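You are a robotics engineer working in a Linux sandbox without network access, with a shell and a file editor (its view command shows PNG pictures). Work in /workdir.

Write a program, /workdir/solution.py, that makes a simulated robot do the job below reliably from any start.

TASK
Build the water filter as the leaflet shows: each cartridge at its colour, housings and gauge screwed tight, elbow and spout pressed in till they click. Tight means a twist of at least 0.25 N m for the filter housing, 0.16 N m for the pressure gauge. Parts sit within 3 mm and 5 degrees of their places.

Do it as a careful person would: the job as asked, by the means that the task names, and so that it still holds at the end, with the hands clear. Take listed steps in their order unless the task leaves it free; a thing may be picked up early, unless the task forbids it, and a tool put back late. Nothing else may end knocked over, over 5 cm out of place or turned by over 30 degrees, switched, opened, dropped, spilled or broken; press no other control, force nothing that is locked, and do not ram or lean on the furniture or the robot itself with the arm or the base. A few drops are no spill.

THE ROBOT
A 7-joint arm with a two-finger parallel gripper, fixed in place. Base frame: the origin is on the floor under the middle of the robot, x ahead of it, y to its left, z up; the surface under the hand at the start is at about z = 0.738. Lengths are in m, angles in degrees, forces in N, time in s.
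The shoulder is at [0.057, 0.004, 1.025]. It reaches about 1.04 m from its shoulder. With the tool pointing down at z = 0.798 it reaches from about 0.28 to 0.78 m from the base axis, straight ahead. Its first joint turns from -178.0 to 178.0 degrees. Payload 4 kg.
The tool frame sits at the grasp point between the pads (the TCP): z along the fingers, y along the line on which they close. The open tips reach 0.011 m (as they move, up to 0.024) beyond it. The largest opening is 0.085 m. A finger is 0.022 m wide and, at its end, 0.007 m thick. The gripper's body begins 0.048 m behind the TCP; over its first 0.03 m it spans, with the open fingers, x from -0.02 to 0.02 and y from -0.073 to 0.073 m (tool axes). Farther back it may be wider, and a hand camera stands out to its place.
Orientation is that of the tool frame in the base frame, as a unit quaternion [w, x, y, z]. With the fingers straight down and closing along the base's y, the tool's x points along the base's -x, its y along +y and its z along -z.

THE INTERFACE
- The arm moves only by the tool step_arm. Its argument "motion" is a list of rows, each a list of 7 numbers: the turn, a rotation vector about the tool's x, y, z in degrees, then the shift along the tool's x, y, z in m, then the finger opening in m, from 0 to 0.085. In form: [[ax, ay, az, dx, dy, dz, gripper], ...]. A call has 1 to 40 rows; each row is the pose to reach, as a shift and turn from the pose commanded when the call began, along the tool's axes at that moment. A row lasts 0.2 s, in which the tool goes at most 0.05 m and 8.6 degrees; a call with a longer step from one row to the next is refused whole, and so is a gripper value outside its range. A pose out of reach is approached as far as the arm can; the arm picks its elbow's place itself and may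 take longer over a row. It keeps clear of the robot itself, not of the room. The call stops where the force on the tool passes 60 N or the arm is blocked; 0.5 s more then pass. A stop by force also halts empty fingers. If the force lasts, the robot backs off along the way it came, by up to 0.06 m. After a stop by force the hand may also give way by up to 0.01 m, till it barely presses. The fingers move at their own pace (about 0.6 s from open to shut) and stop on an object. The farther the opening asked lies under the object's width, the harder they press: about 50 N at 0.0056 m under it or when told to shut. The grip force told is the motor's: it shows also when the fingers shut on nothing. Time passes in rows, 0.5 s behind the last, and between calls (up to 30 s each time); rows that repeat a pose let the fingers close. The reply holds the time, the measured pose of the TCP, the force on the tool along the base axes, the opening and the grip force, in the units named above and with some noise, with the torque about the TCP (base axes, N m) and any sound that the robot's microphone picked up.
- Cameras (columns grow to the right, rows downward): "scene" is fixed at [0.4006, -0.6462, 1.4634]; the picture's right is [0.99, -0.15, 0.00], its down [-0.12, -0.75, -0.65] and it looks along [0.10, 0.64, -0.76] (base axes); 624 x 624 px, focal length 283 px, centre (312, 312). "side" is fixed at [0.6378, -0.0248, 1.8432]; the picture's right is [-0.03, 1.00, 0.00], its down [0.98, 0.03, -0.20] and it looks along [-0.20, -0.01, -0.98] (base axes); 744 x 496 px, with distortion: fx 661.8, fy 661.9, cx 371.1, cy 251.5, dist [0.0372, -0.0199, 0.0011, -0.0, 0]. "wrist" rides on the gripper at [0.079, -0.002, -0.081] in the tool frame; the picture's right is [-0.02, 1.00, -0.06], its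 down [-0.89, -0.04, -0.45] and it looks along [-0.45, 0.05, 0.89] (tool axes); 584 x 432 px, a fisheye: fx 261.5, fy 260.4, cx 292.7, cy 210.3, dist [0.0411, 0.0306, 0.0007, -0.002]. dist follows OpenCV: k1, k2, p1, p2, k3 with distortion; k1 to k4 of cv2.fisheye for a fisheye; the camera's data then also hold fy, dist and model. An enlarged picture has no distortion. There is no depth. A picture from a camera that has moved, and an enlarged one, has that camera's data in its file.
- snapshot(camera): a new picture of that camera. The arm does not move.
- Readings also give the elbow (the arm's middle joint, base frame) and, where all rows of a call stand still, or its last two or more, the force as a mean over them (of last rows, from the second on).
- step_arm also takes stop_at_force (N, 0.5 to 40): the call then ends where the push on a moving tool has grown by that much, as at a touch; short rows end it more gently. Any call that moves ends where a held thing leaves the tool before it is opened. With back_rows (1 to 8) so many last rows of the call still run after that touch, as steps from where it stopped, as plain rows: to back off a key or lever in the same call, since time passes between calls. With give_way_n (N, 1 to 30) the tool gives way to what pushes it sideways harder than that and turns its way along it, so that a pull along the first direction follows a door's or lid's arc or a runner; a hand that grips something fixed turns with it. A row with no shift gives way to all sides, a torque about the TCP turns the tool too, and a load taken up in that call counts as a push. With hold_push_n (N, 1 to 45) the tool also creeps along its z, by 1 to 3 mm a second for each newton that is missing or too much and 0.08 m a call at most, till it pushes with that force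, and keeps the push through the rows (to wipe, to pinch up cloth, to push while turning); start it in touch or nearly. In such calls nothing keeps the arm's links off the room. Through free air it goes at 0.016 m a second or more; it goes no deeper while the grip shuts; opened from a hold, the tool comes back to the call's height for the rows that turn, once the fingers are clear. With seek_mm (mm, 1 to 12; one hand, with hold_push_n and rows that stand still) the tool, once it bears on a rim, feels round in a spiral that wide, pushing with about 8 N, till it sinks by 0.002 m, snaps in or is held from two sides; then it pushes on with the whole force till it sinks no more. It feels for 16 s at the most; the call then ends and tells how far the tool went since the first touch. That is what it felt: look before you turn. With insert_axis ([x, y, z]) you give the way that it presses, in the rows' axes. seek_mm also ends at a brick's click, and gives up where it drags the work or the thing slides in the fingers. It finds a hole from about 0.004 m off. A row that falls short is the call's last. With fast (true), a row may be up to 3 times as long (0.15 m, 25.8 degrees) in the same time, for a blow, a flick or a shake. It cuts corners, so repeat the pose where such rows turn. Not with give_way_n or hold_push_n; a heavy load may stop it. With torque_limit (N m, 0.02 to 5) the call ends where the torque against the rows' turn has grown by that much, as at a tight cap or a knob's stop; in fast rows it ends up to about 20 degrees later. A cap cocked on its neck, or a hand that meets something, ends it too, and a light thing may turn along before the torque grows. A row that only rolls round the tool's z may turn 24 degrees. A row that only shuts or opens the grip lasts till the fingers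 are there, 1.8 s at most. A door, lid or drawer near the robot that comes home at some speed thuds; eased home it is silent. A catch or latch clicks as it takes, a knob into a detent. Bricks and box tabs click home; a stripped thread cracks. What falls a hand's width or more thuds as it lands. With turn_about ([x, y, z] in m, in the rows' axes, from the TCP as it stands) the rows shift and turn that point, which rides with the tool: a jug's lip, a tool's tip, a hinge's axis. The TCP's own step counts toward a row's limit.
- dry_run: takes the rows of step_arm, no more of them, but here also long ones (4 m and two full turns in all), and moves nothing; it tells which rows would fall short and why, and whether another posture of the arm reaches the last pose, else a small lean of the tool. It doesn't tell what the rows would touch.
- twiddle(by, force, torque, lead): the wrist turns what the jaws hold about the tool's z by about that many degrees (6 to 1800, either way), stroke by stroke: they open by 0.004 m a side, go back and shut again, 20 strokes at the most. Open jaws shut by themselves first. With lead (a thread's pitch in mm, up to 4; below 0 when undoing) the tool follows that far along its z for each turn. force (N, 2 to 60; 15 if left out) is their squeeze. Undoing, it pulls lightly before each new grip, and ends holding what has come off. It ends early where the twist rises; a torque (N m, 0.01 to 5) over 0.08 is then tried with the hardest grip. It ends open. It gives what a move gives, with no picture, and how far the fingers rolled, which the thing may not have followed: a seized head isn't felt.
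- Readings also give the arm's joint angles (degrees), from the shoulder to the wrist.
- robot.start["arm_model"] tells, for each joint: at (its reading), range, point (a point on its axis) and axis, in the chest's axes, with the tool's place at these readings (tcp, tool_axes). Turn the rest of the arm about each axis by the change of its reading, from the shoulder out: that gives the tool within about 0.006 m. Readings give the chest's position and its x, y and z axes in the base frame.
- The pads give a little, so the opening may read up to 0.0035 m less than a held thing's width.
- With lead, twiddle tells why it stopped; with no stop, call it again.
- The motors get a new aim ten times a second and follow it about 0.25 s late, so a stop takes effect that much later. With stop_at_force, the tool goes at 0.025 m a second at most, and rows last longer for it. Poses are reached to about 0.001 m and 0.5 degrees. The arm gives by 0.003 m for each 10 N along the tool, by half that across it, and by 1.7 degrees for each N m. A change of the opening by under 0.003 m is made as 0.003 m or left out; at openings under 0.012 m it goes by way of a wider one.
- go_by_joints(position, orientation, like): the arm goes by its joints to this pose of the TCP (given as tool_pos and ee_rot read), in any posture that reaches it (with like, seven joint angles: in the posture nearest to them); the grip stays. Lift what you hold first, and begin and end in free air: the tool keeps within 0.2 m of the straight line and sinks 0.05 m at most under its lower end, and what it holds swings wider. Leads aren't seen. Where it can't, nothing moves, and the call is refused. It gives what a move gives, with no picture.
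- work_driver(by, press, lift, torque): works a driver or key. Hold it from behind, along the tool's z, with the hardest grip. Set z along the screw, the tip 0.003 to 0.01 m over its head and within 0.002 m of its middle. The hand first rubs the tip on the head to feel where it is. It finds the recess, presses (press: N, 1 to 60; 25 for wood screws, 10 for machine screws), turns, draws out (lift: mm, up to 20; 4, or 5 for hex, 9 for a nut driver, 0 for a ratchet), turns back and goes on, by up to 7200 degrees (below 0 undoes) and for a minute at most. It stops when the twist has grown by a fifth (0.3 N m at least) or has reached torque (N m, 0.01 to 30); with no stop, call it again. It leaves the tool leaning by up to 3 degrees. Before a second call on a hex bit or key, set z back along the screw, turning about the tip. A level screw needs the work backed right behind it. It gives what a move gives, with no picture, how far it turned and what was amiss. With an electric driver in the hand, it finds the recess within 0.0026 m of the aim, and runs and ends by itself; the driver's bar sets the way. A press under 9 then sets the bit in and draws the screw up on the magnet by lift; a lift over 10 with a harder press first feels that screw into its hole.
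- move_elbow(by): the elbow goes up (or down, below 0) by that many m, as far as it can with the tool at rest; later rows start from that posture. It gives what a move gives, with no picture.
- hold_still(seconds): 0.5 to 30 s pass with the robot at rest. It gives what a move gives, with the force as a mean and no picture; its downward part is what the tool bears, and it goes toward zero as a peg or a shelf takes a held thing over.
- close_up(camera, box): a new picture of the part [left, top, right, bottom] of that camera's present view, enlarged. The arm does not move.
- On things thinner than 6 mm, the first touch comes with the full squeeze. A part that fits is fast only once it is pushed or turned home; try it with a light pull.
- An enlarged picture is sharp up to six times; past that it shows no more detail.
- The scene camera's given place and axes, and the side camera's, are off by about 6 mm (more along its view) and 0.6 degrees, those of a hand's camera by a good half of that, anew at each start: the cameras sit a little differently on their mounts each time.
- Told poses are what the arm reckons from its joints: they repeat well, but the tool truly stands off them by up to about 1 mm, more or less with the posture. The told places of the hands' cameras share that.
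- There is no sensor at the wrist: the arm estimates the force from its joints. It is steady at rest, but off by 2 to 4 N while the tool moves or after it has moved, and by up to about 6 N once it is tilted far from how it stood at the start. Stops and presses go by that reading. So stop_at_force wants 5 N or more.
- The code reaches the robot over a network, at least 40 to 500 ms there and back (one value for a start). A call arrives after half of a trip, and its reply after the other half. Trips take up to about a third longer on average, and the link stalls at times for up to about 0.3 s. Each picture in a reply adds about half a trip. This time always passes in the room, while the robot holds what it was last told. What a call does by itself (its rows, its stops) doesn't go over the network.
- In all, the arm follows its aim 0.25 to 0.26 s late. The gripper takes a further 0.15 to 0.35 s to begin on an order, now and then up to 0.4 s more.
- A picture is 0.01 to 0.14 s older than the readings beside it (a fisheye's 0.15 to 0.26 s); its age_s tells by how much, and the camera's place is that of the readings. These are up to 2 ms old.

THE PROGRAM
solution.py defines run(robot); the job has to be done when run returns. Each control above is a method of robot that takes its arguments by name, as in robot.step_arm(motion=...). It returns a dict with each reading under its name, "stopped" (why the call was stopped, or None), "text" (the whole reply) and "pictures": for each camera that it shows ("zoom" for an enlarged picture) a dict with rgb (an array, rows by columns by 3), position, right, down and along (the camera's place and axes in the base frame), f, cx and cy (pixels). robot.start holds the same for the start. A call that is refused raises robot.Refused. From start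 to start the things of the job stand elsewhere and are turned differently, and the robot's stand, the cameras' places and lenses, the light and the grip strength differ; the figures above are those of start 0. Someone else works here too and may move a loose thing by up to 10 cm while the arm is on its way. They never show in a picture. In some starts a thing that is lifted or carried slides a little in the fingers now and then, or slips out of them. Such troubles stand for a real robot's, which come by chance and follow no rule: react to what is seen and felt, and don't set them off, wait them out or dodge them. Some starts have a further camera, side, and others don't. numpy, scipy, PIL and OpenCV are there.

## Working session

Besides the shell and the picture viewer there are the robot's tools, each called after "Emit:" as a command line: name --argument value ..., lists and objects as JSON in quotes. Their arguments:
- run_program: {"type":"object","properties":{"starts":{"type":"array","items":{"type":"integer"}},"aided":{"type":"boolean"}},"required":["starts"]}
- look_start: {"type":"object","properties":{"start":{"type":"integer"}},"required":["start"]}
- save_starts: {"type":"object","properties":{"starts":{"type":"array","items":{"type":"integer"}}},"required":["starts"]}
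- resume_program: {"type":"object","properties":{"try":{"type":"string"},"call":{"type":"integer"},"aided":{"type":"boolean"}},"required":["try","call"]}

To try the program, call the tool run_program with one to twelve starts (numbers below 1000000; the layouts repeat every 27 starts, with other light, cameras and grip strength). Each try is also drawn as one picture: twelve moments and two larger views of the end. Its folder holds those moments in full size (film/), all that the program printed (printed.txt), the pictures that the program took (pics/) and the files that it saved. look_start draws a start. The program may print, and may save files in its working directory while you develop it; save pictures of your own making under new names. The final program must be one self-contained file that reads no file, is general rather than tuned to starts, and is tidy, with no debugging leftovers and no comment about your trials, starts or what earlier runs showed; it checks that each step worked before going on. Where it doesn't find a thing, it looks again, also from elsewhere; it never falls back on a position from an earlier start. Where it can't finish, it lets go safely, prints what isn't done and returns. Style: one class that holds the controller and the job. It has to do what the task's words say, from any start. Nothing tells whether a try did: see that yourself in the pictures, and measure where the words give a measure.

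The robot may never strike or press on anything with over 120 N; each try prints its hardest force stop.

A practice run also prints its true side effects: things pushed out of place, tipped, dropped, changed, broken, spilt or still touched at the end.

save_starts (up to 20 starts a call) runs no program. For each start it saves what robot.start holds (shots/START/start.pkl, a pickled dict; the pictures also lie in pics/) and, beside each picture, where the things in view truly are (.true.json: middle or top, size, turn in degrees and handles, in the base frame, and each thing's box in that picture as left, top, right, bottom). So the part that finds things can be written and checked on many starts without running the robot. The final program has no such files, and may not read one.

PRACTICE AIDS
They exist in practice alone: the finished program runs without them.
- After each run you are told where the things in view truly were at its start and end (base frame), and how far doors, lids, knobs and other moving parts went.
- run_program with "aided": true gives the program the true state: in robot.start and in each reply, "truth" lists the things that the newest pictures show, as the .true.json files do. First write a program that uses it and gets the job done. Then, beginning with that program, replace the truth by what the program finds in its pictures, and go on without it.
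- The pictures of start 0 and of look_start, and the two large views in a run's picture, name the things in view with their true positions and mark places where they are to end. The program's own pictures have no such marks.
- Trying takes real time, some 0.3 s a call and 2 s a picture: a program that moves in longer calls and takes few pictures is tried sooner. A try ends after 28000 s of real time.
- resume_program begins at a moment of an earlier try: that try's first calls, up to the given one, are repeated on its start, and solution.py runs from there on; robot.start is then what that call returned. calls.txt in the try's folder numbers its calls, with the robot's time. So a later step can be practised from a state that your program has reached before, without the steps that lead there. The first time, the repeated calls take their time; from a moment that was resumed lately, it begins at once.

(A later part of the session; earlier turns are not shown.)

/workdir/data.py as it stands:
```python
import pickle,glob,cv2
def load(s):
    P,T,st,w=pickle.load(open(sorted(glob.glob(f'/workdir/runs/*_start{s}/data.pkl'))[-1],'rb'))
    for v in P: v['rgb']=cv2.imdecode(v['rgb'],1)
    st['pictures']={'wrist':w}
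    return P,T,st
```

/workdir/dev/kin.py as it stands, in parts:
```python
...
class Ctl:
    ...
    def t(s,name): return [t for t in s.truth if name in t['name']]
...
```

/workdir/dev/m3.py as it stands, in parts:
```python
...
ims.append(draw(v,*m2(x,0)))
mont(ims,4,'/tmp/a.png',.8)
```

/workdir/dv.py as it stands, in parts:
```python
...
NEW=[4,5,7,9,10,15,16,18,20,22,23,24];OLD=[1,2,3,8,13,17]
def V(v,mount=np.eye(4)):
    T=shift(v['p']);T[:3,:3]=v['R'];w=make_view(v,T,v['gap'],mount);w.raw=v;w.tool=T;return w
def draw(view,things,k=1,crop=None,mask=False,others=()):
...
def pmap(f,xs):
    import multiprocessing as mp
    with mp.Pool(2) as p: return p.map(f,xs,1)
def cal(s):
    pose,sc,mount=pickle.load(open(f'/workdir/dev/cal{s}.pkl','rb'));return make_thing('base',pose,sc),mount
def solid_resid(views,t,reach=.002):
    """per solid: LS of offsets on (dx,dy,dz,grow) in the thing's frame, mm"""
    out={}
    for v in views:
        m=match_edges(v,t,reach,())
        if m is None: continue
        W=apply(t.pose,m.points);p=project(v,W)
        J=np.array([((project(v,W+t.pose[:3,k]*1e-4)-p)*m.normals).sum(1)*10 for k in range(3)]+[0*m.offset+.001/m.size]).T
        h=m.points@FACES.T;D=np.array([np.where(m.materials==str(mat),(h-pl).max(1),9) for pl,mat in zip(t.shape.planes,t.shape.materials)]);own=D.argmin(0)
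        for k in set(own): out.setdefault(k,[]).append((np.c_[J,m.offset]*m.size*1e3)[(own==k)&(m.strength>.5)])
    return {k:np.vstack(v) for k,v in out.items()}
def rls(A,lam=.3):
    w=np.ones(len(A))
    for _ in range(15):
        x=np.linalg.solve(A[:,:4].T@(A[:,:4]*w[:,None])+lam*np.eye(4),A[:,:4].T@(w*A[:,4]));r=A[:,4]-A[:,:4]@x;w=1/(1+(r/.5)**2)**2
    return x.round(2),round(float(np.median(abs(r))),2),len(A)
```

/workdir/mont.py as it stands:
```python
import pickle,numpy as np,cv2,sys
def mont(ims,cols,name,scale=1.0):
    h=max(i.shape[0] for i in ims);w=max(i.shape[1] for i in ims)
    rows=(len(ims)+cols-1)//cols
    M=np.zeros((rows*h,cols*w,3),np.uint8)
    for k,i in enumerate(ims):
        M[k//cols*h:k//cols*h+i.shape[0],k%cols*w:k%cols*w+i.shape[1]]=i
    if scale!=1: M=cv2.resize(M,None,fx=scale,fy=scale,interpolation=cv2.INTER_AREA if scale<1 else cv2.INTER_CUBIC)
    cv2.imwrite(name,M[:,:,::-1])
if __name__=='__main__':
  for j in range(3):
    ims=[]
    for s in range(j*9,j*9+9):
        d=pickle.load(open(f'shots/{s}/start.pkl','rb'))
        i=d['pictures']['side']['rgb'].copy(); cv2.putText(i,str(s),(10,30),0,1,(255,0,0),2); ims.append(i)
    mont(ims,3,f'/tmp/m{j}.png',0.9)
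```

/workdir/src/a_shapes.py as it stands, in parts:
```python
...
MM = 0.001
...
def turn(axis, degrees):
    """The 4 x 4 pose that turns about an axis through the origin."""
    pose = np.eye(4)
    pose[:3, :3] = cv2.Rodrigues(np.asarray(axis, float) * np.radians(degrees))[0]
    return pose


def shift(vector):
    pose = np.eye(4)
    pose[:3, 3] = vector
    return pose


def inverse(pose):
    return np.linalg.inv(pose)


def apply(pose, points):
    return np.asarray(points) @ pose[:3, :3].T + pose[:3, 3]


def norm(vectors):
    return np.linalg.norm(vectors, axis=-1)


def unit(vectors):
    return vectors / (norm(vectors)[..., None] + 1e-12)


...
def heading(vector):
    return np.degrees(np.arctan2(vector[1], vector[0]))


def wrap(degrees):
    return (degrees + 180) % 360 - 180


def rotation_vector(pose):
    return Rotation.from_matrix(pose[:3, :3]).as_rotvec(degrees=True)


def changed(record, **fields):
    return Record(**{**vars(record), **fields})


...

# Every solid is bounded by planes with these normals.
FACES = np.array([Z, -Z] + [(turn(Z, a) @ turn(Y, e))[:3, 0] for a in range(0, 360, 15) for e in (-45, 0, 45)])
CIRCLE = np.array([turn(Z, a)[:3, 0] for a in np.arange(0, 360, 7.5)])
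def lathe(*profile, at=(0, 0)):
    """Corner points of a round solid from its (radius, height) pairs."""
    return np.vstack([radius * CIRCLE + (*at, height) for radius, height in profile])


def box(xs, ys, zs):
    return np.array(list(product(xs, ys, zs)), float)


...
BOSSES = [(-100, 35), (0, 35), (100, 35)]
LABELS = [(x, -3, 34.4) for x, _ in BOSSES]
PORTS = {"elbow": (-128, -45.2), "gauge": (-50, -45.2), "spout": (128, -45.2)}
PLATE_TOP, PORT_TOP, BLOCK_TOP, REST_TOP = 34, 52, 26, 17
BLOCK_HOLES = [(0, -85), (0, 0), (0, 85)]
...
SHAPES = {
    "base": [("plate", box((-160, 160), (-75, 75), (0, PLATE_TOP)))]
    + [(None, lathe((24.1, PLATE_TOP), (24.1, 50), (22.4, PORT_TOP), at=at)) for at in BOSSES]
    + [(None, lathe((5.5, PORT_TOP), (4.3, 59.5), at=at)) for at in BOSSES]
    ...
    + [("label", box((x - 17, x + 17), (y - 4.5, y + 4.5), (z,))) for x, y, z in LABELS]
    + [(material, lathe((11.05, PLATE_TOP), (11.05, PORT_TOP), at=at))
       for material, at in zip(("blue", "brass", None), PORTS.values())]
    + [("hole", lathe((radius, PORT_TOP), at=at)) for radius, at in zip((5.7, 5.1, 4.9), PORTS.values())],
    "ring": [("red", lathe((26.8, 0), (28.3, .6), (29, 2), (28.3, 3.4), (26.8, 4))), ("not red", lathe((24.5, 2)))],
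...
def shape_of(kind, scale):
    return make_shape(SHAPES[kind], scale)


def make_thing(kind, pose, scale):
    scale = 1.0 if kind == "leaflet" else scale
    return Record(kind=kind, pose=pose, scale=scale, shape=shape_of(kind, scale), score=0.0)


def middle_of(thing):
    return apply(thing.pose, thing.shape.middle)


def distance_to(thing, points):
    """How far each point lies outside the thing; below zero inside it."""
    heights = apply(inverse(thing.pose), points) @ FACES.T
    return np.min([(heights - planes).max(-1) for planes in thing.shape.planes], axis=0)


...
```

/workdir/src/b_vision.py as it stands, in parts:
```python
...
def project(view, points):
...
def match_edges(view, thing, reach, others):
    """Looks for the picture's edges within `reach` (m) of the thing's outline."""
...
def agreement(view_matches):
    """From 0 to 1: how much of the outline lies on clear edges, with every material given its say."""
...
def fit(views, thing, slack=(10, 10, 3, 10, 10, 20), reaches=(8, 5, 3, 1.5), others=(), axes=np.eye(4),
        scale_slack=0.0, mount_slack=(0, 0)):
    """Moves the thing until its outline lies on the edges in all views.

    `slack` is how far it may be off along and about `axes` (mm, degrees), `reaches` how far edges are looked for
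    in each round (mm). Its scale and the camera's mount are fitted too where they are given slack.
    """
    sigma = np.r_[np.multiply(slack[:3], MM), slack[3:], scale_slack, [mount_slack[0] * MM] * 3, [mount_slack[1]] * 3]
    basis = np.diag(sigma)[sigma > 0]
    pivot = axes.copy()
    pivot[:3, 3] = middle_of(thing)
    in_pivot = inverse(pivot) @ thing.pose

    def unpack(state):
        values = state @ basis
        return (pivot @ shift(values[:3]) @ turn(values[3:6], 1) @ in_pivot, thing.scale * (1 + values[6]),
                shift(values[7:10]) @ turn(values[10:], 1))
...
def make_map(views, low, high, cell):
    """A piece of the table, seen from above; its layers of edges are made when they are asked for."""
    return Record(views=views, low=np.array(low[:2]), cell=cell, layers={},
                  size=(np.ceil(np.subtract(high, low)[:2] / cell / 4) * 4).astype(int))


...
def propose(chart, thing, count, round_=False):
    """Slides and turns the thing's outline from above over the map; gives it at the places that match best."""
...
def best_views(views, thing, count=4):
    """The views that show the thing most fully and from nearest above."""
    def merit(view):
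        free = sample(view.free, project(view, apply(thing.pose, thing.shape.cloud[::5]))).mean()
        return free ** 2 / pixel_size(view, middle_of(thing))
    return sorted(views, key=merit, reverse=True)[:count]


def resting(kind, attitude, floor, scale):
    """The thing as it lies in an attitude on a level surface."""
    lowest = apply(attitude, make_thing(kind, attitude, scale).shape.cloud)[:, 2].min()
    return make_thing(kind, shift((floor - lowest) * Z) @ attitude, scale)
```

Emit:
run_program --starts '[16,5,23]' --aided true

```text
start 16: the program ran to its end; ended at 117 s after 32 calls; force stops 0; side effects: none; picture: runs/018_start16/film.png
truly, at the start (base frame, m): filter base middle [0.597, 0.096, 0.76], turned -9.0 degrees; sealing ring middle [0.508, 0.355, 0.75], turned 50.0 degrees; white cartridge middle [0.459, 0.433, 0.78], turned -3.0 degrees; sealing ring middle [0.59, 0.319, 0.75], turned 61.0 degrees; black cartridge middle [0.702, 0.472, 0.78], turned 110.0 degrees; sealing ring middle [0.673, 0.283, 0.75], turned -97.0 degrees; orange cartridge middle [0.533, 0.428, 0.78], turned -101.0 degrees; filter housing middle [0.424, -0.078, 0.759], turned -55.0 degrees; filter housing middle [0.557, -0.067, 0.759], turned 66.0 degrees; filter housing middle [0.704, -0.249, 0.759], turned 43.0 degrees; pressure gauge middle [0.464, -0.336, 0.751], turned -144.0 degrees; inlet elbow middle [0.356, -0.28, 0.739], turned 6.0 degrees; swan-neck spout middle [0.563, -0.302, 0.816], turned -15.0 degrees; fitting block middle [0.493, -0.249, 0.744], turned -107.0 degrees
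truly, at the end (base frame, m): filter base middle [0.597, 0.096, 0.76], turned -9.0 degrees; sealing ring middle [0.508, 0.355, 0.75], turned 50.0 degrees; white cartridge middle [0.459, 0.433, 0.78], turned -3.0 degrees; sealing ring middle [0.59, 0.319, 0.75], turned 61.0 degrees; black cartridge middle [0.702, 0.472, 0.78], turned 110.0 degrees; sealing ring middle [0.673, 0.283, 0.75], turned -97.0 degrees; orange cartridge middle [0.533, 0.428, 0.78], turned -101.0 degrees; filter housing middle [0.424, -0.078, 0.759], turned -55.0 degrees; filter housing middle [0.557, -0.067, 0.759], turned 66.0 degrees; filter housing middle [0.704, -0.249, 0.759], turned 43.0 degrees; pressure gauge middle [0.464, -0.336, 0.751], turned -144.0 degrees; inlet elbow middle [0.356, -0.28, 0.739], turned 6.0 degrees; swan-neck spout middle [0.563, -0.302, 0.816], turned -15.0 degrees
[0.03 0.06] [ 0.  -0.1 -0.1] 0.206 | [-0.03 -0.07] [0. 0. 0.] 0.23 | [-0.04 -0.16] [-0.1  0.2  0. ] 0.227 | [-0.05  0.06] [-0.1  0.   0. ] 0.219 | [0.05 0.02] [ 0.   0.1 -0.1] 0.203 | [-0.04 -0.17] [ 0.   0.  -0.1] 0.218 | [-0.01 -0.  ] [0. 0. 0.] 0.203 | [ 0.1  -0.07] [0. 0. 0.] 0.199 | [-0.04  0.04] [ 0.   0.  -0.1] 0.211 | [-0.05 -0.1 ] [-0.1  0.   0. ] 0.199 |

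start 5: the program ran to its end; ended at 119 s after 35 calls; force stops 0; side effects: none; picture: runs/018_start5/film.png
truly, at the start (base frame, m): filter base middle [0.623, 0.098, 0.77], turned 70.0 degrees; sealing ring middle [0.496, 0.394, 0.757], turned -107.0 degrees; white cartridge middle [0.803, 0.399, 0.791], turned -53.0 degrees; sealing ring middle [0.583, 0.374, 0.757], turned -82.0 degrees; black cartridge middle [0.467, 0.508, 0.791], turned 152.0 degrees; sealing ring middle [0.668, 0.354, 0.757], turned 66.0 degrees; orange cartridge middle [0.56, 0.48, 0.791], turned 64.0 degrees; filter housing middle [0.376, -0.074, 0.768], turned 39.0 degrees; filter housing middle [0.506, -0.126, 0.768], turned -11.0 degrees; filter housing middle [0.628, -0.148, 0.807], turned -29.0 degrees; pressure gauge middle [0.448, -0.298, 0.759], turned 96.0 degrees; inlet elbow middle [0.336, -0.122, 0.746], turned -27.0 degrees; swan-neck spout middle [0.621, -0.258, 0.829], turned -5.0 degrees; fitting block middle [0.536, -0.22, 0.753], turned -95.0 degrees
truly, at the end (base frame, m): filter base middle [0.623, 0.098, 0.77], turned 70.0 degrees; sealing ring middle [0.496, 0.394, 0.757], turned -107.0 degrees; white cartridge middle [0.803, 0.399, 0.791], turned -53.0 degrees; sealing ring middle [0.583, 0.374, 0.757], turned -82.0 degrees; black cartridge middle [0.467, 0.508, 0.791], turned 152.0 degrees; sealing ring middle [0.668, 0.354, 0.757], turned 66.0 degrees; orange cartridge middle [0.56, 0.48, 0.791], turned 64.0 degrees; filter housing middle [0.376, -0.074, 0.768], turned 39.0 degrees; filter housing middle [0.506, -0.126, 0.768], turned -11.0 degrees; filter housing middle [0.628, -0.148, 0.807], turned -29.0 degrees; pressure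 gauge middle [0.448, -0.298, 0.759], turned 96.0 degrees; inlet elbow middle [0.336, -0.122, 0.746], turned -27.0 degrees; swan-neck spout middle [0.621, -0.258, 0.829], turned -5.0 degrees
[-0.27 -0.03] [0.  0.  0.1] 0.229 | [-0.02  0.17] [ 0.   0.  -0.1] 0.212 | [0.01 0.02] [0. 0. 0.] 0.214 | [0.07 0.21] [ 0.1  0.2 -0.2] 0.233 | [0.04 0.09] [0. 0. 0.] 0.21 | [0.02 0.12] [ 0.   0.1 -0.2] 0.224 | [-0.11 -0.11] [ 0.   0.  -0.2] 0.215 | [-0.07  0.04] [0. 0. 0.] 0.241 | [ 0.04 -0.16] [0. 0. 0.] 0.232 | [0.   0.68] [-0.4 -0.5 -0.3] 0.236 | [-0.09 -0.22] [0.  0.  0.1] 0.24 |

start 23: the program ran to its end; ended at 101 s after 29 calls; force stops 0; side effects: none; picture: runs/018_start23/film.png
truly, at the start (base frame, m): filter base middle [0.528, 0.054, 0.766], turned -89.0 degrees; sealing ring middle [0.541, 0.269, 0.752], turned -49.0 degrees; white cartridge middle [0.471, 0.35, 0.787], turned 85.0 degrees; sealing ring middle [0.628, 0.277, 0.752], turned 92.0 degrees; black cartridge middle [0.782, 0.246, 0.787], turned 70.0 degrees; sealing ring middle [0.715, 0.286, 0.752], turned -88.0 degrees; orange cartridge middle [0.618, 0.391, 0.787], turned 174.0 degrees; filter housing middle [0.436, -0.211, 0.764], turned -170.0 degrees; filter housing middle [0.589, -0.205, 0.803], turned -62.0 degrees; filter housing middle [0.699, -0.136, 0.764], turned -153.0 degrees; pressure gauge middle [0.631, -0.313, 0.77], turned 85.0 degrees; inlet elbow middle [0.555, -0.382, 0.742], turned 92.0 degrees; swan-neck spout middle [0.722, -0.343, 0.826], turned 1.0 degrees; seal rest middle [0.627, 0.279, 0.742], turned -84.0 degrees
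truly, at the end (base frame, m): filter base middle [0.528, 0.054, 0.766], turned -89.0 degrees; sealing ring middle [0.541, 0.269, 0.752], turned -49.0 degrees; white cartridge middle [0.471, 0.35, 0.787], turned 85.0 degrees; sealing ring middle [0.628, 0.277, 0.752], turned 92.0 degrees; black cartridge middle [0.782, 0.246, 0.787], turned 70.0 degrees; sealing ring middle [0.715, 0.286, 0.752], turned -88.0 degrees; orange cartridge middle [0.618, 0.391, 0.787], turned 174.0 degrees; filter housing middle [0.436, -0.211, 0.764], turned -170.0 degrees; filter housing middle [0.589, -0.205, 0.803], turned -62.0 degrees; filter housing middle [0.699, -0.136, 0.764], turned -153.0 degrees; pressure gauge middle [0.631, -0.313, 0.77], turned 85.0 degrees; inlet elbow middle [0.555, -0.382, 0.742], turned 92.0 degrees; swan-neck spout middle [0.722, -0.343, 0.826], turned 1.0 degrees; seal rest middle [0.627, 0.279, 0.742], turned -84.0 degrees
[-0.03 -0.01] [ 0.   0.  -0.1] 0.199 | [ 0.05 -0.05] [0.  0.1 0. ] 0.206 | [-0.29 -0.39] [ 0.   0.3 -0.2] 0.189 | [0.06 0.04] [-0.1  0.   0.1] 0.216 | [ 0.06 -0.02] [ 0.  -0.1 -0.1] 0.193 | [ 0.1  -0.15] [ 0.   0.1 -0.1] 0.186 | [0.03 0.03] [0. 0. 0.] 0.214 | [-0.25 -0.2 ] [-0.2  0.   0. ] 0.21 | [-0.08  0.01] [ 0.   0.1 -0.1] 0.197 |
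```

```bash
cd /workdir && cat > /tmp/t4.py <<'E'
import dv
from dv import *
def project2(view, points):
    L=getattr(view,'L',np.zeros(8))
    local = (np.asarray(points) - view.pose[:3, 3]) @ view.pose[:3, :3]
    plane = local[..., :2] / np.maximum(local[..., 2:], 0.005)
    plane=plane*(1+L[0]+L[1]*(plane**2).sum(-1)[...,None])
    return (plane*[1,1+L[4]]+L[2:4]) * view.focal + view.centre
dv.project=project2
def fk(q): return shift((.06,0,1.025))@turn(Z,q[0])@turn(Y,q[1])@turn(Z,-q[2])@shift(.4208*Z)@turn(Y,q[3])@turn(Z,-q[4])@shift(.3144*Z)@turn(Y,q[5])@turn(Z,180-q[6])@shift(.3097*Z)
def go(s):
    P,T,st,w=pickle.load(open(f'runs/018_start{s}/data2.pkl','rb'))
    P=[v for v in P if v['tag']=='base']
    for v in P: v['rgb']=cv2.imdecode(v['rgb'],1)
    b,m=cal(s);tb=[t for t in T if 'base' in t['name']][0];b=make_thing('base',b.pose,tb['size'][0]/.32)
    vs=[V(v) for v in P]
    out=f"{s} true {tb['size'][0]/.32:.3f}\n"
    for name,ls in(('none',[0]*12),('f',[.03]+[0]*11),('lens',[.03,.03,.02,.02,.01]+[0]*7),('joint',[0]*5+[0,.2,.2,.2,.2,.2,0]),('both',[.03,.03,.02,.02,.01]+[0,.2,.2,.2,.2,.2,0])):
        sig=np.r_[.01,.01,.01,.3,.3,3,.03,.004,.004,.004,.5,.5,.5,ls];B=np.diag(sig)[sig>0];z=np.zeros(len(B))
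        def un(z):
            x=z@B;return b.pose@shift(x[:3])@turn(x[3:6],1),b.scale*(1+x[6]),shift(x[7:10])@turn(x[10:13],1),x[13:]
        def vw(v,mo,L): return changed(v,pose=fk(v.raw['q']+L[5:])@inverse(fk(v.raw['q']))@v.pose@mo,L=L)
        for reach in(10,7,5,3,2,1.5,1,1):
            p,sc,mo,L=un(z);t=make_thing('base',p,sc)
            M=[(v,match_edges(vw(v,mo,L),t,reach*MM,())) for v in vs];M=[(v,q) for v,q in M if q]
            def res(z):
                p,s2,mo,L=un(z);return np.concatenate([(project2(vw(v,mo,L),apply(p,q.points*s2/sc))*q.normals).sum(1)-q.target for v,q in M])
            r=res(z);J=np.array([res(z+1e-3*e)-r for e in np.eye(len(z))]).T*1e3;sp=np.concatenate([q.offset*0+q.span for v,q in M]);tr=np.concatenate([q.strength for v,q in M]);d=0*z
            for w in(1,1,.6,.6,.4,.4,.4,.4):
                W=tr/(1+((r+J@d)/w/sp)**2)**2;d=-np.linalg.solve(J.T@(J*W[:,None])+np.eye(len(z)),J.T@(W*r)+z)
            z=z+d
        p,sc,mo,L=un(z)
        out+=f"   {name} s {sc:.3f} sc {agreement([q for v,q in M]):.2f} {((p[:3,3]-[*tb['centre'][:2],tb['foot_top_z'][0]])*1e3).round(1)} {wrap(heading(p[:,0])-tb['yaw']):.1f} {(mo[:3,3]*1e3).round(1)} {rotation_vector(mo).round(2)} {(L[:5]*100).round(1)} {L[5:].round(2)}\n"
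    return out,solid_resid([vw(v,mo,L) for v in vs],t),[draw(vw(v,mo,L),[t]) for v in vs]
R=pmap(go,[16,5,23])
print(''.join(r[0] for r in R))
for k in sorted(R[0][1]): print(k,SHAPES['base'][k][0],*[rls(r[1][k])[:2] for r in R if k in r[1]])
mont(R[1][2][4:10],3,'/tmp/a.png')
E
./py /tmp/t4.py
```

```text
16 true 0.966
   none s 0.966 sc 0.68 [-1.2 -0.8  1.2] 0.5 [ -1.8   2.1 -15.2] [ 0.13 -0.31  0.13] [0. 0. 0. 0. 0.] [0. 0. 0. 0. 0. 0. 0.]
   f s 0.975 sc 0.68 [-1.2 -0.8  1.2] 0.6 [ -1.8   2.2 -15.4] [-0.01 -0.28  0.04] [-1.1  0.   0.   0.   0. ] [0. 0. 0. 0. 0. 0. 0.]
   lens s 1.008 sc 0.72 [-1.  -0.9  0.5] 0.8 [ -2.    2.3 -14.2] [-0.03 -0.2  -0.16] [-4.5 -1.2 -0.  -0.8  0. ] [0. 0. 0. 0. 0. 0. 0.]
   joint s 0.966 sc 0.71 [-0.1 -1.3 -1.6] 0.5 [ -2.6   0.6 -14. ] [-0.02 -0.19  0.14] [0. 0. 0. 0. 0.] [ 0.    0.14  0.08 -0.02 -0.05 -0.13  0.  ]
   both s 1.008 sc 0.75 [-0.2 -1.3 -2.3] 0.7 [ -2.8   0.8 -13.4] [ 0.13 -0.16 -0.07] [-4.3 -0.9 -0.1 -1.3  0.2] [ 0.    0.16  0.08 -0.01 -0.05 -0.13  0.  ]
5 true 1.028
   none s 1.025 sc 0.61 [ 0.4 -0.9 -1.9] 0.6 [-1.   0.1 -8.3] [ 0.23 -0.04 -0.1 ] [0. 0. 0. 0. 0.] [0. 0. 0. 0. 0. 0. 0.]
   f s 1.028 sc 0.61 [ 0.4 -0.9 -1.9] 0.6 [-1.   0.1 -8.4] [ 0.18 -0.05 -0.06] [-0.3  0.   0.   0.   0. ] [0. 0. 0. 0. 0. 0. 0.]
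   lens s 1.065 sc 0.66 [ 0.5 -0.7 -2.2] 0.5 [-0.9  0.1 -8.8] [ 0.4  -0.1   0.08] [-3.6 -0.8 -0.  -1.5  0.2] [0. 0. 0. 0. 0. 0. 0.]
   joint s 1.025 sc 0.63 [-0.  -0.7 -1. ] 0.5 [-1.3  0.8 -9. ] [ 0.3  -0.04 -0.01] [0. 0. 0. 0. 0.] [ 0.   -0.05  0.01 -0.01 -0.04  0.06  0.  ]
   both s 1.061 sc 0.67 [ 0.4 -0.8 -1.6] 0.4 [-1.2  0.6 -9. ] [ 0.34 -0.08  0.11] [-3.3 -0.8 -0.  -1.2  0.2] [ 0.   -0.02  0.03 -0.03 -0.03  0.05  0.  ]
23 true 1.050
   none s 1.051 sc 0.69 [-1.3 -0.  -0.4] -0.4 [ 1.8 -0.3 -0.9] [ 0.21 -0.34  0.46] [0. 0. 0. 0. 0.] [0. 0. 0. 0. 0. 0. 0.]
   f s 1.060 sc 0.69 [-1.3 -0.  -0.5] -0.4 [ 1.9 -0.1 -1.3] [ 0.13 -0.33  0.47] [-1.  0.  0.  0.  0.] [0. 0. 0. 0. 0. 0. 0.]
   lens s 1.071 sc 0.71 [-1.3 -0.1 -0.5] -0.4 [ 1.9 -0.5 -0.4] [ 0.15 -0.33  0.48] [-2.2 -0.7 -0.1 -0.4  0.1] [0. 0. 0. 0. 0. 0. 0.]
   joint s 1.050 sc 0.69 [-1.6  0.2 -0.2] -0.3 [ 1.8 -0.6 -0.8] [ 0.18 -0.31  0.47] [0. 0. 0. 0. 0.] [ 0.   -0.05 -0.05  0.06  0.03 -0.02  0.  ]
   both s 1.070 sc 0.71 [-1.5 -0.1  0. ] -0.4 [ 1.9 -0.5 -0.5] [ 0.14 -0.32  0.46] [-2.1 -0.7 -0.1 -0.4  0.1] [ 0.   -0.06 -0.01  0.03  0.01  0.    0.  ]

0 plate (array([-0.01,  0.03,  0.3 , -0.27]), 0.25) (array([-0.01,  0.14, -0.21, -0.17]), 0.26) (array([ 0.1 , -0.03, -0.03, -0.12]), 0.24)
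7 hole (array([-0.1 , -0.04,  0.24,  0.18]), 0.27) (array([-0.01,  0.18,  0.06, -0.  ]), 0.27) (array([-0.33, -0.2 ,  0.18, -0.04]), 0.21)
8 hole (array([-0.05,  0.04, -0.32,  0.15]), 0.24) (array([ 0.12, -0.02, -0.66,  0.14]), 0.31) (array([-0.04, -0.08, -0.15,  0.01]), 0.2)
9 hole (array([ 0.4 ,  0.13, -0.13,  0.1 ]), 0.22) (array([-0.01,  0.29,  0.16, -0.03]), 0.23) (array([ 0.3 , -0.42,  0.77, -0.01]), 0.24)
10 label (array([-0.26, -0.01,  0.79,  0.12]), 0.12) (array([-0.22,  0.04,  0.85,  0.17]), 0.12) (array([-0.33,  0.  ,  0.46,  0.2 ]), 0.1)
11 label (array([ 0.17, -0.04,  0.1 ,  0.01]), 0.11) (array([ 0.02, -0.14,  0.2 , -0.1 ]), 0.1) (array([ 0.08,  0.18, -0.13, -0.17]), 0.07)
12 label (array([ 0.89, -0.05, -0.16,  0.03]), 0.11) (array([ 0.43, -0.2 ,  0.4 , -0.1 ]), 0.14) (array([ 0.47,  0.13,  0.41, -0.12]), 0.11)
13 blue (array([-0.06,  0.06,  1.48, -0.29]), 0.34) (array([-0.08,  0.3 ,  2.26, -0.46]), 0.3) (array([-0.08, -0.07,  1.34, -0.47]), 0.32)
14 brass (array([ 0.13, -0.04,  1.18,  0.36]), 0.31) (array([ 0.02, -0.37,  1.38,  0.2 ]), 0.35) (array([-0.12,  0.09,  1.62, -0.03]), 0.46)
16 hole (array([-0.24, -0.05,  0.6 , -0.19]), 0.28) (array([-0.08,  0.74,  1.35, -0.53]), 0.31) (array([-0.03, -0.27,  0.66, -0.42]), 0.2)
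17 hole (array([-0.04,  0.01, -0.07,  0.08]), 0.28) (array([-0.25,  0.24,  0.08,  0.06]), 0.27) (array([-0.07, -0.19, -0.28,  0.02]), 0.15)
18 hole (array([ 0.67, -0.17, -0.31,  0.05]), 0.22) (array([ 0.42,  0.07,  0.18, -0.13]), 0.18) (array([ 0.17, -0.03,  0.1 , -0.18]), 0.18)
```

View /tmp/a.png

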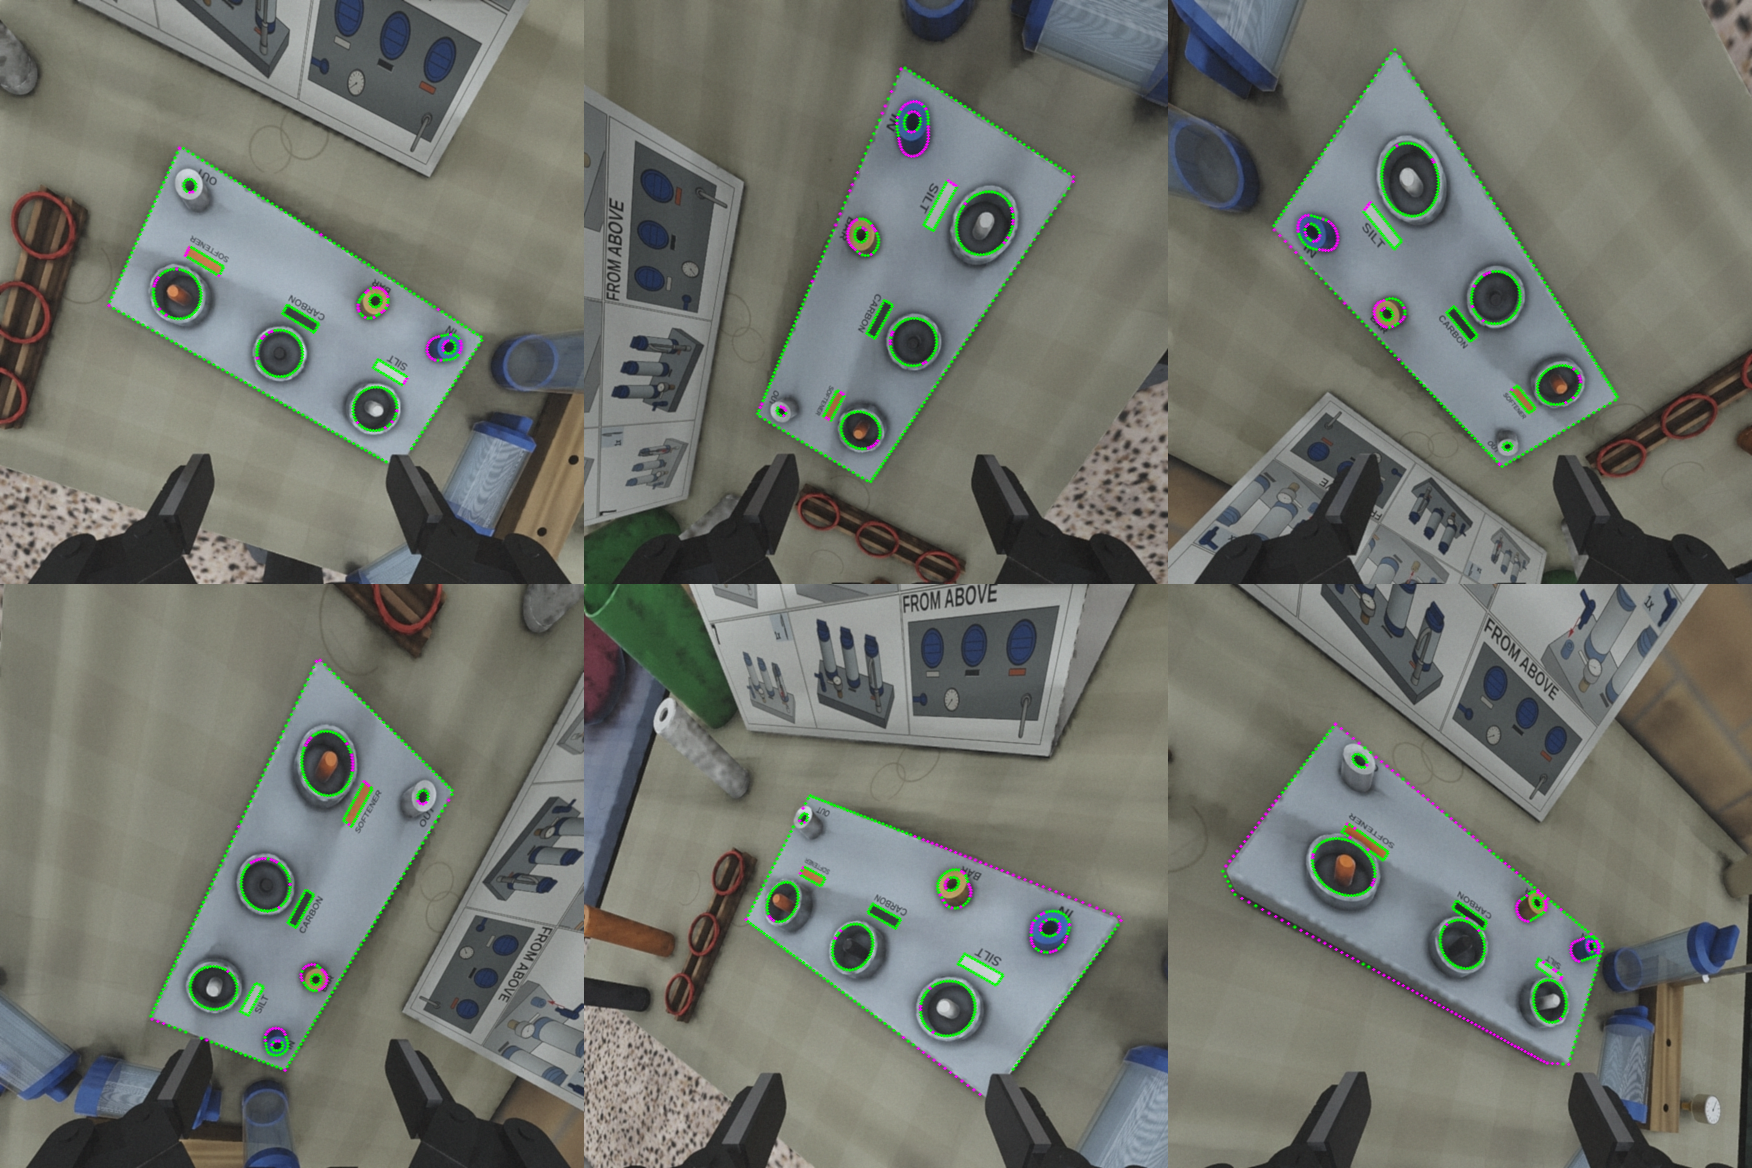

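```bash
cd /workdir
python - <<'E'
import re
s=open('/workdir/src/b_vision.py').read()
s=s.replace("scale_slack=0.0, mount_slack=(0, 0)):","calibrate=False):")
s=s.replace("    sigma = np.r_[np.multiply(slack[:3], MM), slack[3:], scale_slack, [mount_slack[0] * MM] * 3, [mount_slack[1]] * 3]\n","    sigma = np.r_[np.multiply(slack[:3], MM), slack[3:], calibrate * np.array([0.04, 4 * MM, 4 * MM, 9 * MM, .4, .4, .4])]\n")
s=s.replace("Its scale and the camera's mount are fitted too where they are given slack.","With `calibrate`, its scale and the camera's seat on the hand are fitted too.")
open('/workdir/src/b_vision.py','w').write(s)
s=open('/workdir/dv.py').read()
s=s[:s.index('def solid_resid')]+'''def solid_resid(views,t,reach=.002,others=()):
    """per solid rows: dx,dy,dz_low,dz_high,grow | offset (mm)"""
    out={}
    for v in views:
        m=match_edges(v,t,reach,others)
        if m is None: continue
        W=apply(t.pose,m.points);p=project(v,W)
        J=np.array([((project(v,W+t.pose[:3,k]*1e-4)-p)*m.normals).sum(1)*10 for k in (0,1,2,2)]+[0*m.offset+.001/m.size]).T
        h=m.points@FACES.T;D=np.array([np.where(m.materials==str(mat),(h-pl).max(1),9) for pl,mat in zip(t.shape.planes,t.shape.materials)]);own=D.argmin(0)
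        for k in set(own):
            z=t.shape.corners[k][:,2];f=(m.points[:,2]-z.min()+1e-7)/(np.ptp(z)+1e-7);A=np.c_[J,m.offset]*m.size*1e3;A[:,2]*=1-f;A[:,3]*=f
            out.setdefault(k,[]).append(A[(own==k)&(m.strength>.5)])
    return {k:np.vstack(v) for k,v in out.items()}
def rls(A,lam=.3):
    w=np.ones(len(A));J=A[:,:-1]
    for _ in range(15):
        x=np.linalg.solve(J.T@(J*w[:,None])+lam*np.eye(5),J.T@(w*A[:,-1]));r=A[:,-1]-J@x;w=1/(1+(r/.6)**2)**2
    return x.round(2),round(float(np.median(abs(r))),2),len(A)
'''
open('/workdir/dv.py','w').write(s)
E
cat > /tmp/t5.py <<'E'
import dv
from dv import *
D={}
for s in (16,5,23):
    P,T,st,w=pickle.load(open(f'runs/018_start{s}/data2.pkl','rb'))
    P=[v for v in P if v['tag']=='base']
    for v in P: v['rgb']=cv2.imdecode(v['rgb'],1)
    b,m=cal(s);tb=[t for t in T if 'base' in t['name']][0];b=make_thing('base',b.pose,tb['size'][0]/.32)
    b=fit([V(v) for v in P],b,(10,10,10,.3,.3,3),(10,7,5,3,2,1.5,1),calibrate=True)
    D[s]=[V(v,b.mount) for v in P],make_thing('base',b.pose,tb['size'][0]/.32),tb
tot={}
for it in range(8):
    R=[];sc=[]
    for s,(vs,b,tb) in D.items():
        b=make_thing('base',b.pose,b.scale)
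        for v in vs:
            f=fit([v],b,(.5,.5,.5,.05,.05,.1),(2,1.5,1));R.append(solid_resid([v],f,.0015));sc.append(f.score)
    print(np.mean(sc))
    for k in sorted(R[0]):
        x,med,n=rls(np.vstack([r[k] for r in R if k in r]));mat,p=SHAPES['base'][k];z=p[:,2];f=(z-z.min()+1e-7)/(np.ptp(z)+1e-7);c=p.mean(0);d=(p-c)*(1,1,0)
        p=p+[x[0],x[1],0]+Z*((1-f)*x[2]+f*x[3])[:,None]+x[4]*(np.sign(d) if len(p)<9 else unit(d));SHAPES['base'][k]=(mat,p);tot[k]=tot.get(k,0)+x
        if it==7: print(k,mat,tot[k],x,med)
    shape_of.cache_clear()
for s,(vs,b,tb) in D.items():
    f=fit(vs,make_thing('base',b.pose,b.scale),(10,10,10,.3,.3,3),(3,2,1.5,1),calibrate=True);print(s,f.score,f.scale,b.scale,(f.pose[:3,3]-[*tb['centre'][:2],tb['foot_top_z'][0]])*1e3,f.mount[:3,3]*1e3)
E
./py /tmp/t5.py
```

```text
0.6780832003896858
0.8182538139929826
0.8242017116387215
0.8255101592537457
0.8266889683095897
0.8263974215443926
0.826313306413078
0.8269745223706464
0 plate [ 0.04 -0.    6.74 -0.85 -0.02] [ 0.   -0.    0.01  0.   -0.01] 0.13
7 hole [-0.19  0.1   0.    0.08  0.06] [ 0.01 -0.01 -0.    0.01 -0.  ] 0.24
8 hole [0.06 0.03 0.   0.09 0.09] [ 0.01  0.   -0.    0.01  0.  ] 0.26
9 hole [ 0.42  0.13  0.   -0.08 -0.  ] [-0.02 -0.   -0.    0.02 -0.  ] 0.24
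10 label [-0.1  -0.05  0.    0.99  0.15] [ 0.01  0.    0.    0.02 -0.  ] 0.07
11 label [ 0.12 -0.06  0.    0.93 -0.1 ] [ 0.   -0.   -0.    0.03 -0.  ] 0.09
12 label [ 0.3  -0.06  0.    0.94 -0.08] [-0.02 -0.   -0.    0.01  0.  ] 0.1
13 blue [-0.23 -0.16  2.21  0.77 -0.02] [ 0.02  0.01  0.05 -0.    0.01] 0.32
14 brass [ 0.08 -0.11  3.82  0.86  0.49] [ 0.    0.01 -0.    0.01  0.  ] 0.29
16 hole [-0.47 -0.13  0.    0.17 -0.25] [ 0.01  0.02  0.    0.01 -0.01] 0.31
17 hole [-0.06 -0.14  0.    0.02  0.04] [-0.    0.01 -0.    0.02 -0.  ] 0.28
18 hole [ 0.4  -0.09  0.    0.07 -0.1 ] [-0.04  0.01  0.    0.03 -0.  ] 0.2
16 0.7844195170614356 0.9646452504770356 0.965625 [-1.0672 -0.7307  0.6918] [-0.1603 -0.2005  1.5861]
5 0.8022683416254129 1.0260082941810709 1.028125 [ 0.3963 -0.8457 -1.843 ] [ 0.0163 -0.1209 -0.1194]
23 0.8091431304648962 1.0486813003470024 1.05 [-1.018  -0.0616 -0.6834] [-0.0282 -0.3253  0.7945]
```

```bash
cd /workdir && python - <<'E'
s=open('/workdir/src/a_shapes.py').read()
s=s.replace('box((-160, 160), (-75, 75), (0, PLATE_TOP))','box((-159.5, 159.5), (-74.8, 74.8), (6.5, 33.2))')
s=s.replace('(x, -3, 34.4)','(x, -3, 35.2)')
s=s.replace('lathe((11.05, PLATE_TOP), (11.05, PORT_TOP), at=at)','lathe((11.1, 36.5), (11.1, 52.5), at=at)')
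s=s.replace('zip((5.7, 5.1, 4.9)','zip((5.4, 5.1, 4.8)')
open('/workdir/src/a_shapes.py','w').write(s)
E
cat > /tmp/t1.py <<'E'
from dv import *
def go(s):
    P,T,st=load(s);tb=[t for t in T if 'base' in t['name']][0]
    sv=[V(v) for v in P if v['tag']=='survey'];t0=time.time()
    s3=sv[:3] if s in NEW else sv
    ch=make_map(s3,(.15,-.5),(.95,.75),.006)
    c=[p for sc in (.94,.98,1.02,1.06) for p in propose(ch,resting('base',np.eye(4),.74,sc),1)]
    F=sorted([changed(fit(best_views(s3,p,3),p,(10,10,8,.5,.5,5),(10,7,5,3,2),calibrate=True),ps=p.score) for p in c],key=lambda t:-t.score)
    b=F[0]
    bv=[V(v) for v in P if v['tag']=='base']
    b2=fit(bv+sv,b,(10,10,10,.3,.3,3),(12,8,6,4,2,1.5,1),calibrate=True)
    pickle.dump((b2.pose,b2.scale,b2.mount),open(f'/workdir/dev/cal{s}.pkl','wb'))
    return ' '.join(map(str,(s,[(round(f.ps,2),round(f.score,2)) for f in F[:1]],'err',((b2.pose[:3,3]-[*tb['centre'][:2],tb['foot_top_z'][0]])*1e3).round(1),round(wrap(heading(b2.pose[:,0])-tb['yaw']),1),'s',round(b.scale,3),round(b2.scale,4),round(tb['size'][0]/.319,3),round(b2.score,2),(b2.mount[:3,3]*1e3).round(1),rotation_vector(b2.mount).round(2))))
print('\n'.join(pmap(go,NEW+OLD)))
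E
./py /tmp/t1.py
cat > /tmp/t6.py <<'E'
from dv import *
ATT={'ring':[(np.eye(4),17,1)],'cartridge':[(np.eye(4),0,1),(turn(Y,90),0,0)],'housing':[(np.eye(4),0,0),(turn(Y,90)@turn(Z,45),0,0)],
 'gauge':[(np.eye(4),0,1),(turn(Y,180),0,1),(turn(Y,90),0,0),(turn(Y,56),0,0),(np.eye(4),12,1)],'elbow':[(turn(X,90)@turn(Z,9),0,0),(turn(X,-90)@turn(Z,-9),0,0)],'block':[(np.eye(4),0,0)],'leaflet':[(np.eye(4),0,0)],'spout':[(turn(X,4),8,0)]}
def go(s):
    P,T,st=load(s);b,m=cal(s);sv=[V(v,m) for v in P if v['tag']=='survey'];z=b.pose[2,3];out=f'== {s}\n'
    fine=make_map(sv,(.2,-.6),(1.05,.85),.003);coarse=make_map(sv,(.2,-.6),(1.2,.85),.006)
    for kind,atts in ATT.items():
        t0=time.time();F=[]
        C=[p for A,h,r in atts for p in propose(coarse if kind in('leaflet',) else fine,resting(kind,A,z+h*MM*b.scale,b.scale),6,r)];t1=time.time()
        for p in C:
            F.append(max([changed(fit(best_views(sv,p,4),changed(p,pose=p.pose@turn(Z,a)),(5,5,2,3,3,10),(6,4,3)),ps=p.score) for a in ((0,45,90,135) if kind=='housing' else (0,))],key=lambda t:t.score))
        F.sort(key=lambda t:-t.score*t.ps);G=[]
        for f in F:
            if distance_to(b,middle_of(f)*[1,1,0]+Z*(z+.02))>0 and all(norm(middle_of(f)-middle_of(g))>.03 for g in G): G.append(f)
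        tt=[t for t in T if kind in t['name']]
        out+=f'{kind[:5]} '+' '.join(f"{'+' if min([norm(middle_of(f)-t['centre']) for t in tt]+[9])<.012 else '-'}{f.ps*100:.0f}/{f.score*100:.0f}" for f in G[:len(tt)+1])+(f' ({t1-t0:.1f},{time.time()-t1:.1f})' if s==4 else '')+' | '
    return out
print('\n'.join(pmap(go,NEW+OLD)))
E
./py /tmp/t6.py
```

```text
4 [(0.5, 0.82)] err [-1.7  1.6 -2. ] 0.5 s 1.006 1.0135 1.016 0.76 [-6.4 -1.7  3.7] [-0.1  -0.22 -0.01]
5 [(0.48, 0.81)] err [ 0.5 -0.9 -1.9] 0.4 s 1.021 1.0285 1.031 0.74 [-0.9  0.7 -8.4] [ 0.31 -0.14  0.11]
7 [(0.52, 0.57)] err [-0.5  0.1 -1.4] 0.4 s 1.083 1.0601 1.066 0.78 [ 1.7 -1.1  5.1] [ 0.33 -0.12  0.15]
9 [(0.71, 0.78)] err [ 0.2 -0.  -1.7] -0.5 s 0.959 0.9617 0.966 0.8 [ 0.4 -1.   0.8] [-0.03  0.17 -0.25]
10 [(0.56, 0.79)] err [-0.4 -0.7 -1.8] 0.5 s 1.064 1.0638 1.066 0.79 [-2.2 -0.   3.5] [-0.26 -0.24 -0.18]
15 [(0.58, 0.72)] err [ 0.8 -0.2 -1.4] 0.2 s 0.943 0.9458 0.95 0.72 [-0.5 -0.2  1.3] [ 0.07 -0.35 -0.07]
16 [(0.52, 0.81)] err [-1.3 -0.9  1. ] 0.4 s 0.959 0.9632 0.969 0.78 [ -1.6   1.1 -12.5] [ 0.08 -0.37  0.29]
18 [(0.64, 0.65)] err [-0.6 -0.4 -1.1] -0.1 s 0.981 0.9408 0.944 0.72 [-1.7 -1.5  1.9] [-0.06  0.05 -0.4 ]
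20 [(0.65, 0.78)] err [ 1.2 -0.1 -1.6] 0.2 s 1.026 1.0203 1.022 0.75 [-3.2  1.1  6.3] [-0.2   0.01  0.29]
22 [(0.61, 0.74)] err [-0.6  0.3  0.1] 0.1 s 0.927 0.9279 0.931 0.71 [-2.  -2.  -1.2] [-0.15 -0.15  0.73]
23 [(0.6, 0.71)] err [-1.1 -0.1 -1. ] -0.1 s 1.045 1.0489 1.053 0.69 [ 0.7 -0.9  0.8] [ 0.18 -0.13  0.2 ]
24 [(0.55, 0.82)] err [-0.3  0.6 -0.2] -0.2 s 0.997 0.9936 0.997 0.81 [-4.4  1.2  3. ] [-0.01 -0.07 -0.41]
1 [(0.55, 0.78)] err [-0.9 -0.8 -1.9] 0.2 s 1.039 1.0396 1.044 0.75 [-2.   1.3 -1.8] [-0.39  0.12  0.05]
2 [(0.57, 0.82)] err [-1.   1.1 -1.2] 0.1 s 0.965 0.9649 0.969 0.71 [2.1 1.4 1.4] [-0.07 -0.19  0.04]
3 [(0.76, 0.81)] err [ 0.6 -0.5 -1.5] 0.2 s 1.069 1.0724 1.075 0.76 [ 3.  -0.9 -5.7] [0.12 0.06 0.03]
8 [(0.5, 0.8)] err [ 0.4  0.3 -1.3] -0.0 s 0.995 0.9981 1.0 0.77 [-5.5 -2.5  1.8] [-0.16 -0.08 -0.16]
13 [(0.53, 0.75)] err [-0.3 -0.3 -2.5] -0.4 s 0.987 0.9868 0.987 0.68 [-3.6  3.4  4.7] [ 0.36  0.6  -0.31]
17 [(0.66, 0.79)] err [ 0.8 -0.5 -2.6] -0.0 s 0.952 0.9511 0.956 0.76 [ 0.8  1.7 -1. ] [ 0.4  -0.14 -0.27]multiprocessing.pool.RemoteTraceback: 
"""
Traceback (most recent call last):
  File "/tmp/t6.py", line 9, in go
    C=[p for A,h,r in atts for p in propose(coarse if kind in('leaflet',) else fine,resting(kind,A,z+h*MM*b.scale,b.scale),6,r)];t1=time.time()
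                                    ~~~~~~~^^^^^^^^^^^^^^^^^^^^^^^^^^^^^^^^^^^^^^^^^^^^^^^^^^^^^^^^^^^^^^^^^^^^^^^^^^^^^^^^^^^^
  File "/workdir/src/b_vision.py", line 206, in propose
    border = int(abs(spots).max()) + 2
                 ~~~~~~~~~~~~~~^^
ValueError: zero-size array to reduction operation maximum which has no identity
"""

The above exception was the direct cause of the following exception:

Traceback (most recent call last):
  File "/tmp/t6.py", line 18, in <module>
    print('\n'.join(pmap(go,NEW+OLD)))
                    ~~~~^^^^^^^^^^^^
  File "/workdir/dv.py", line 29, in pmap
    with mp.Pool(2) as p: return p.map(f,xs,1)
                                 ~~~~~^^^^^^^^
ValueError: zero-size array to reduction operation maximum which has no identity
```

```bash
cd /workdir && python - <<'E'
s=open('/workdir/src/a_shapes.py').read()
s=s.replace('(6.5, 33.2)','(5.5, 32.2)').replace('(x, -3, 35.2)','(x, -3, 34.2)').replace('(11.1, 36.5), (11.1, 52.5)','(11.1, 35.5), (11.1, 51.5)').replace('34, 52, 26, 17','34, 51, 26, 17').replace('(24.1, 50)','(24.1, 49)')
s=s.replace('''# Every solid is bounded by planes with these normals.
FACES = np.array([Z, -Z] + [(turn(Z, a) @ turn(Y, e))[:3, 0] for a in range(0, 360, 15) for e in (-45, 0, 45)])''','''# Every solid is bounded by planes with these normals; the last is that of the leaflet's page.
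FACES = np.array([(turn(Z, a) @ turn(Y, e))[:3, 0] for a in range(0, 360, 15) for e in (-45, 0, 45)]
                 + [Z, -Z, unit(np.array([0, -265, 141]))])''')
open('/workdir/src/a_shapes.py','w').write(s)
E
./py /tmp/t1.py | cut -c1-70 | head -4
cat > /tmp/t7.py <<'E'
from dv import *
ims=[]
for s in (9,16,24):
    P,T,st=load(s);b,m=cal(s);t=[t for t in T if 'leaflet' in t['name']][0];print(t)
    pose=shift([*t['centre'][:2],b.pose[2,3]])@turn(Z,t['yaw'])
    for i in (3,4,7):
        v=V(P[i],m);im=v.raw['rgb'].copy()
        for c,y in(((255,0,0),45),((0,255,0),0),((0,0,255),96)):
            for x in(-210,210):
                for p in project(v,apply(pose,np.vstack([np.linspace((x,-96,0),(x,y,265),12),np.linspace((x,-96,0),(x,96,0),8),np.linspace((0,y,265),(x,y,265),8)])*MM)): cv2.circle(im,tuple(p.astype(int).tolist()),1,c,-1)
        ims.append(im[:300])
mont(ims,3,'/tmp/a.png')
E
./py /tmp/t7.py
```

```text
4 [(0.59, 0.82)] err [-1.7  1.6 -1. ] 0.5 s 1.011 1.0135 1.016 0.76 [-
5 [(0.62, 0.81)] err [ 0.5 -0.9 -0.8] 0.4 s 1.023 1.0286 1.031 0.74 [-
7 [(0.52, 0.57)] err [-0.5  0.1 -0.4] 0.4 s 1.083 1.0601 1.066 0.78 [ 
9 [(0.71, 0.78)] err [ 0.3 -0.  -0.7] -0.5 s 0.959 0.9617 0.966 0.8 [ 
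{'name': 'leaflet', 'centre': [0.872, 0.099, 0.865], 'size': [0.42, 0.193, 0.265], 'yaw': -112.0, 'tilt': 0, 'foot_top_z': [0.733, 0.998]}
{'name': 'leaflet', 'centre': [0.888, 0.088, 0.865], 'size': [0.42, 0.193, 0.265], 'yaw': -98.0, 'tilt': 0, 'foot_top_z': [0.732, 0.997]}
{'name': 'leaflet', 'centre': [0.915, 0.235, 0.874], 'size': [0.42, 0.193, 0.265], 'yaw': -89.0, 'tilt': 0, 'foot_top_z': [0.741, 1.007]}
```

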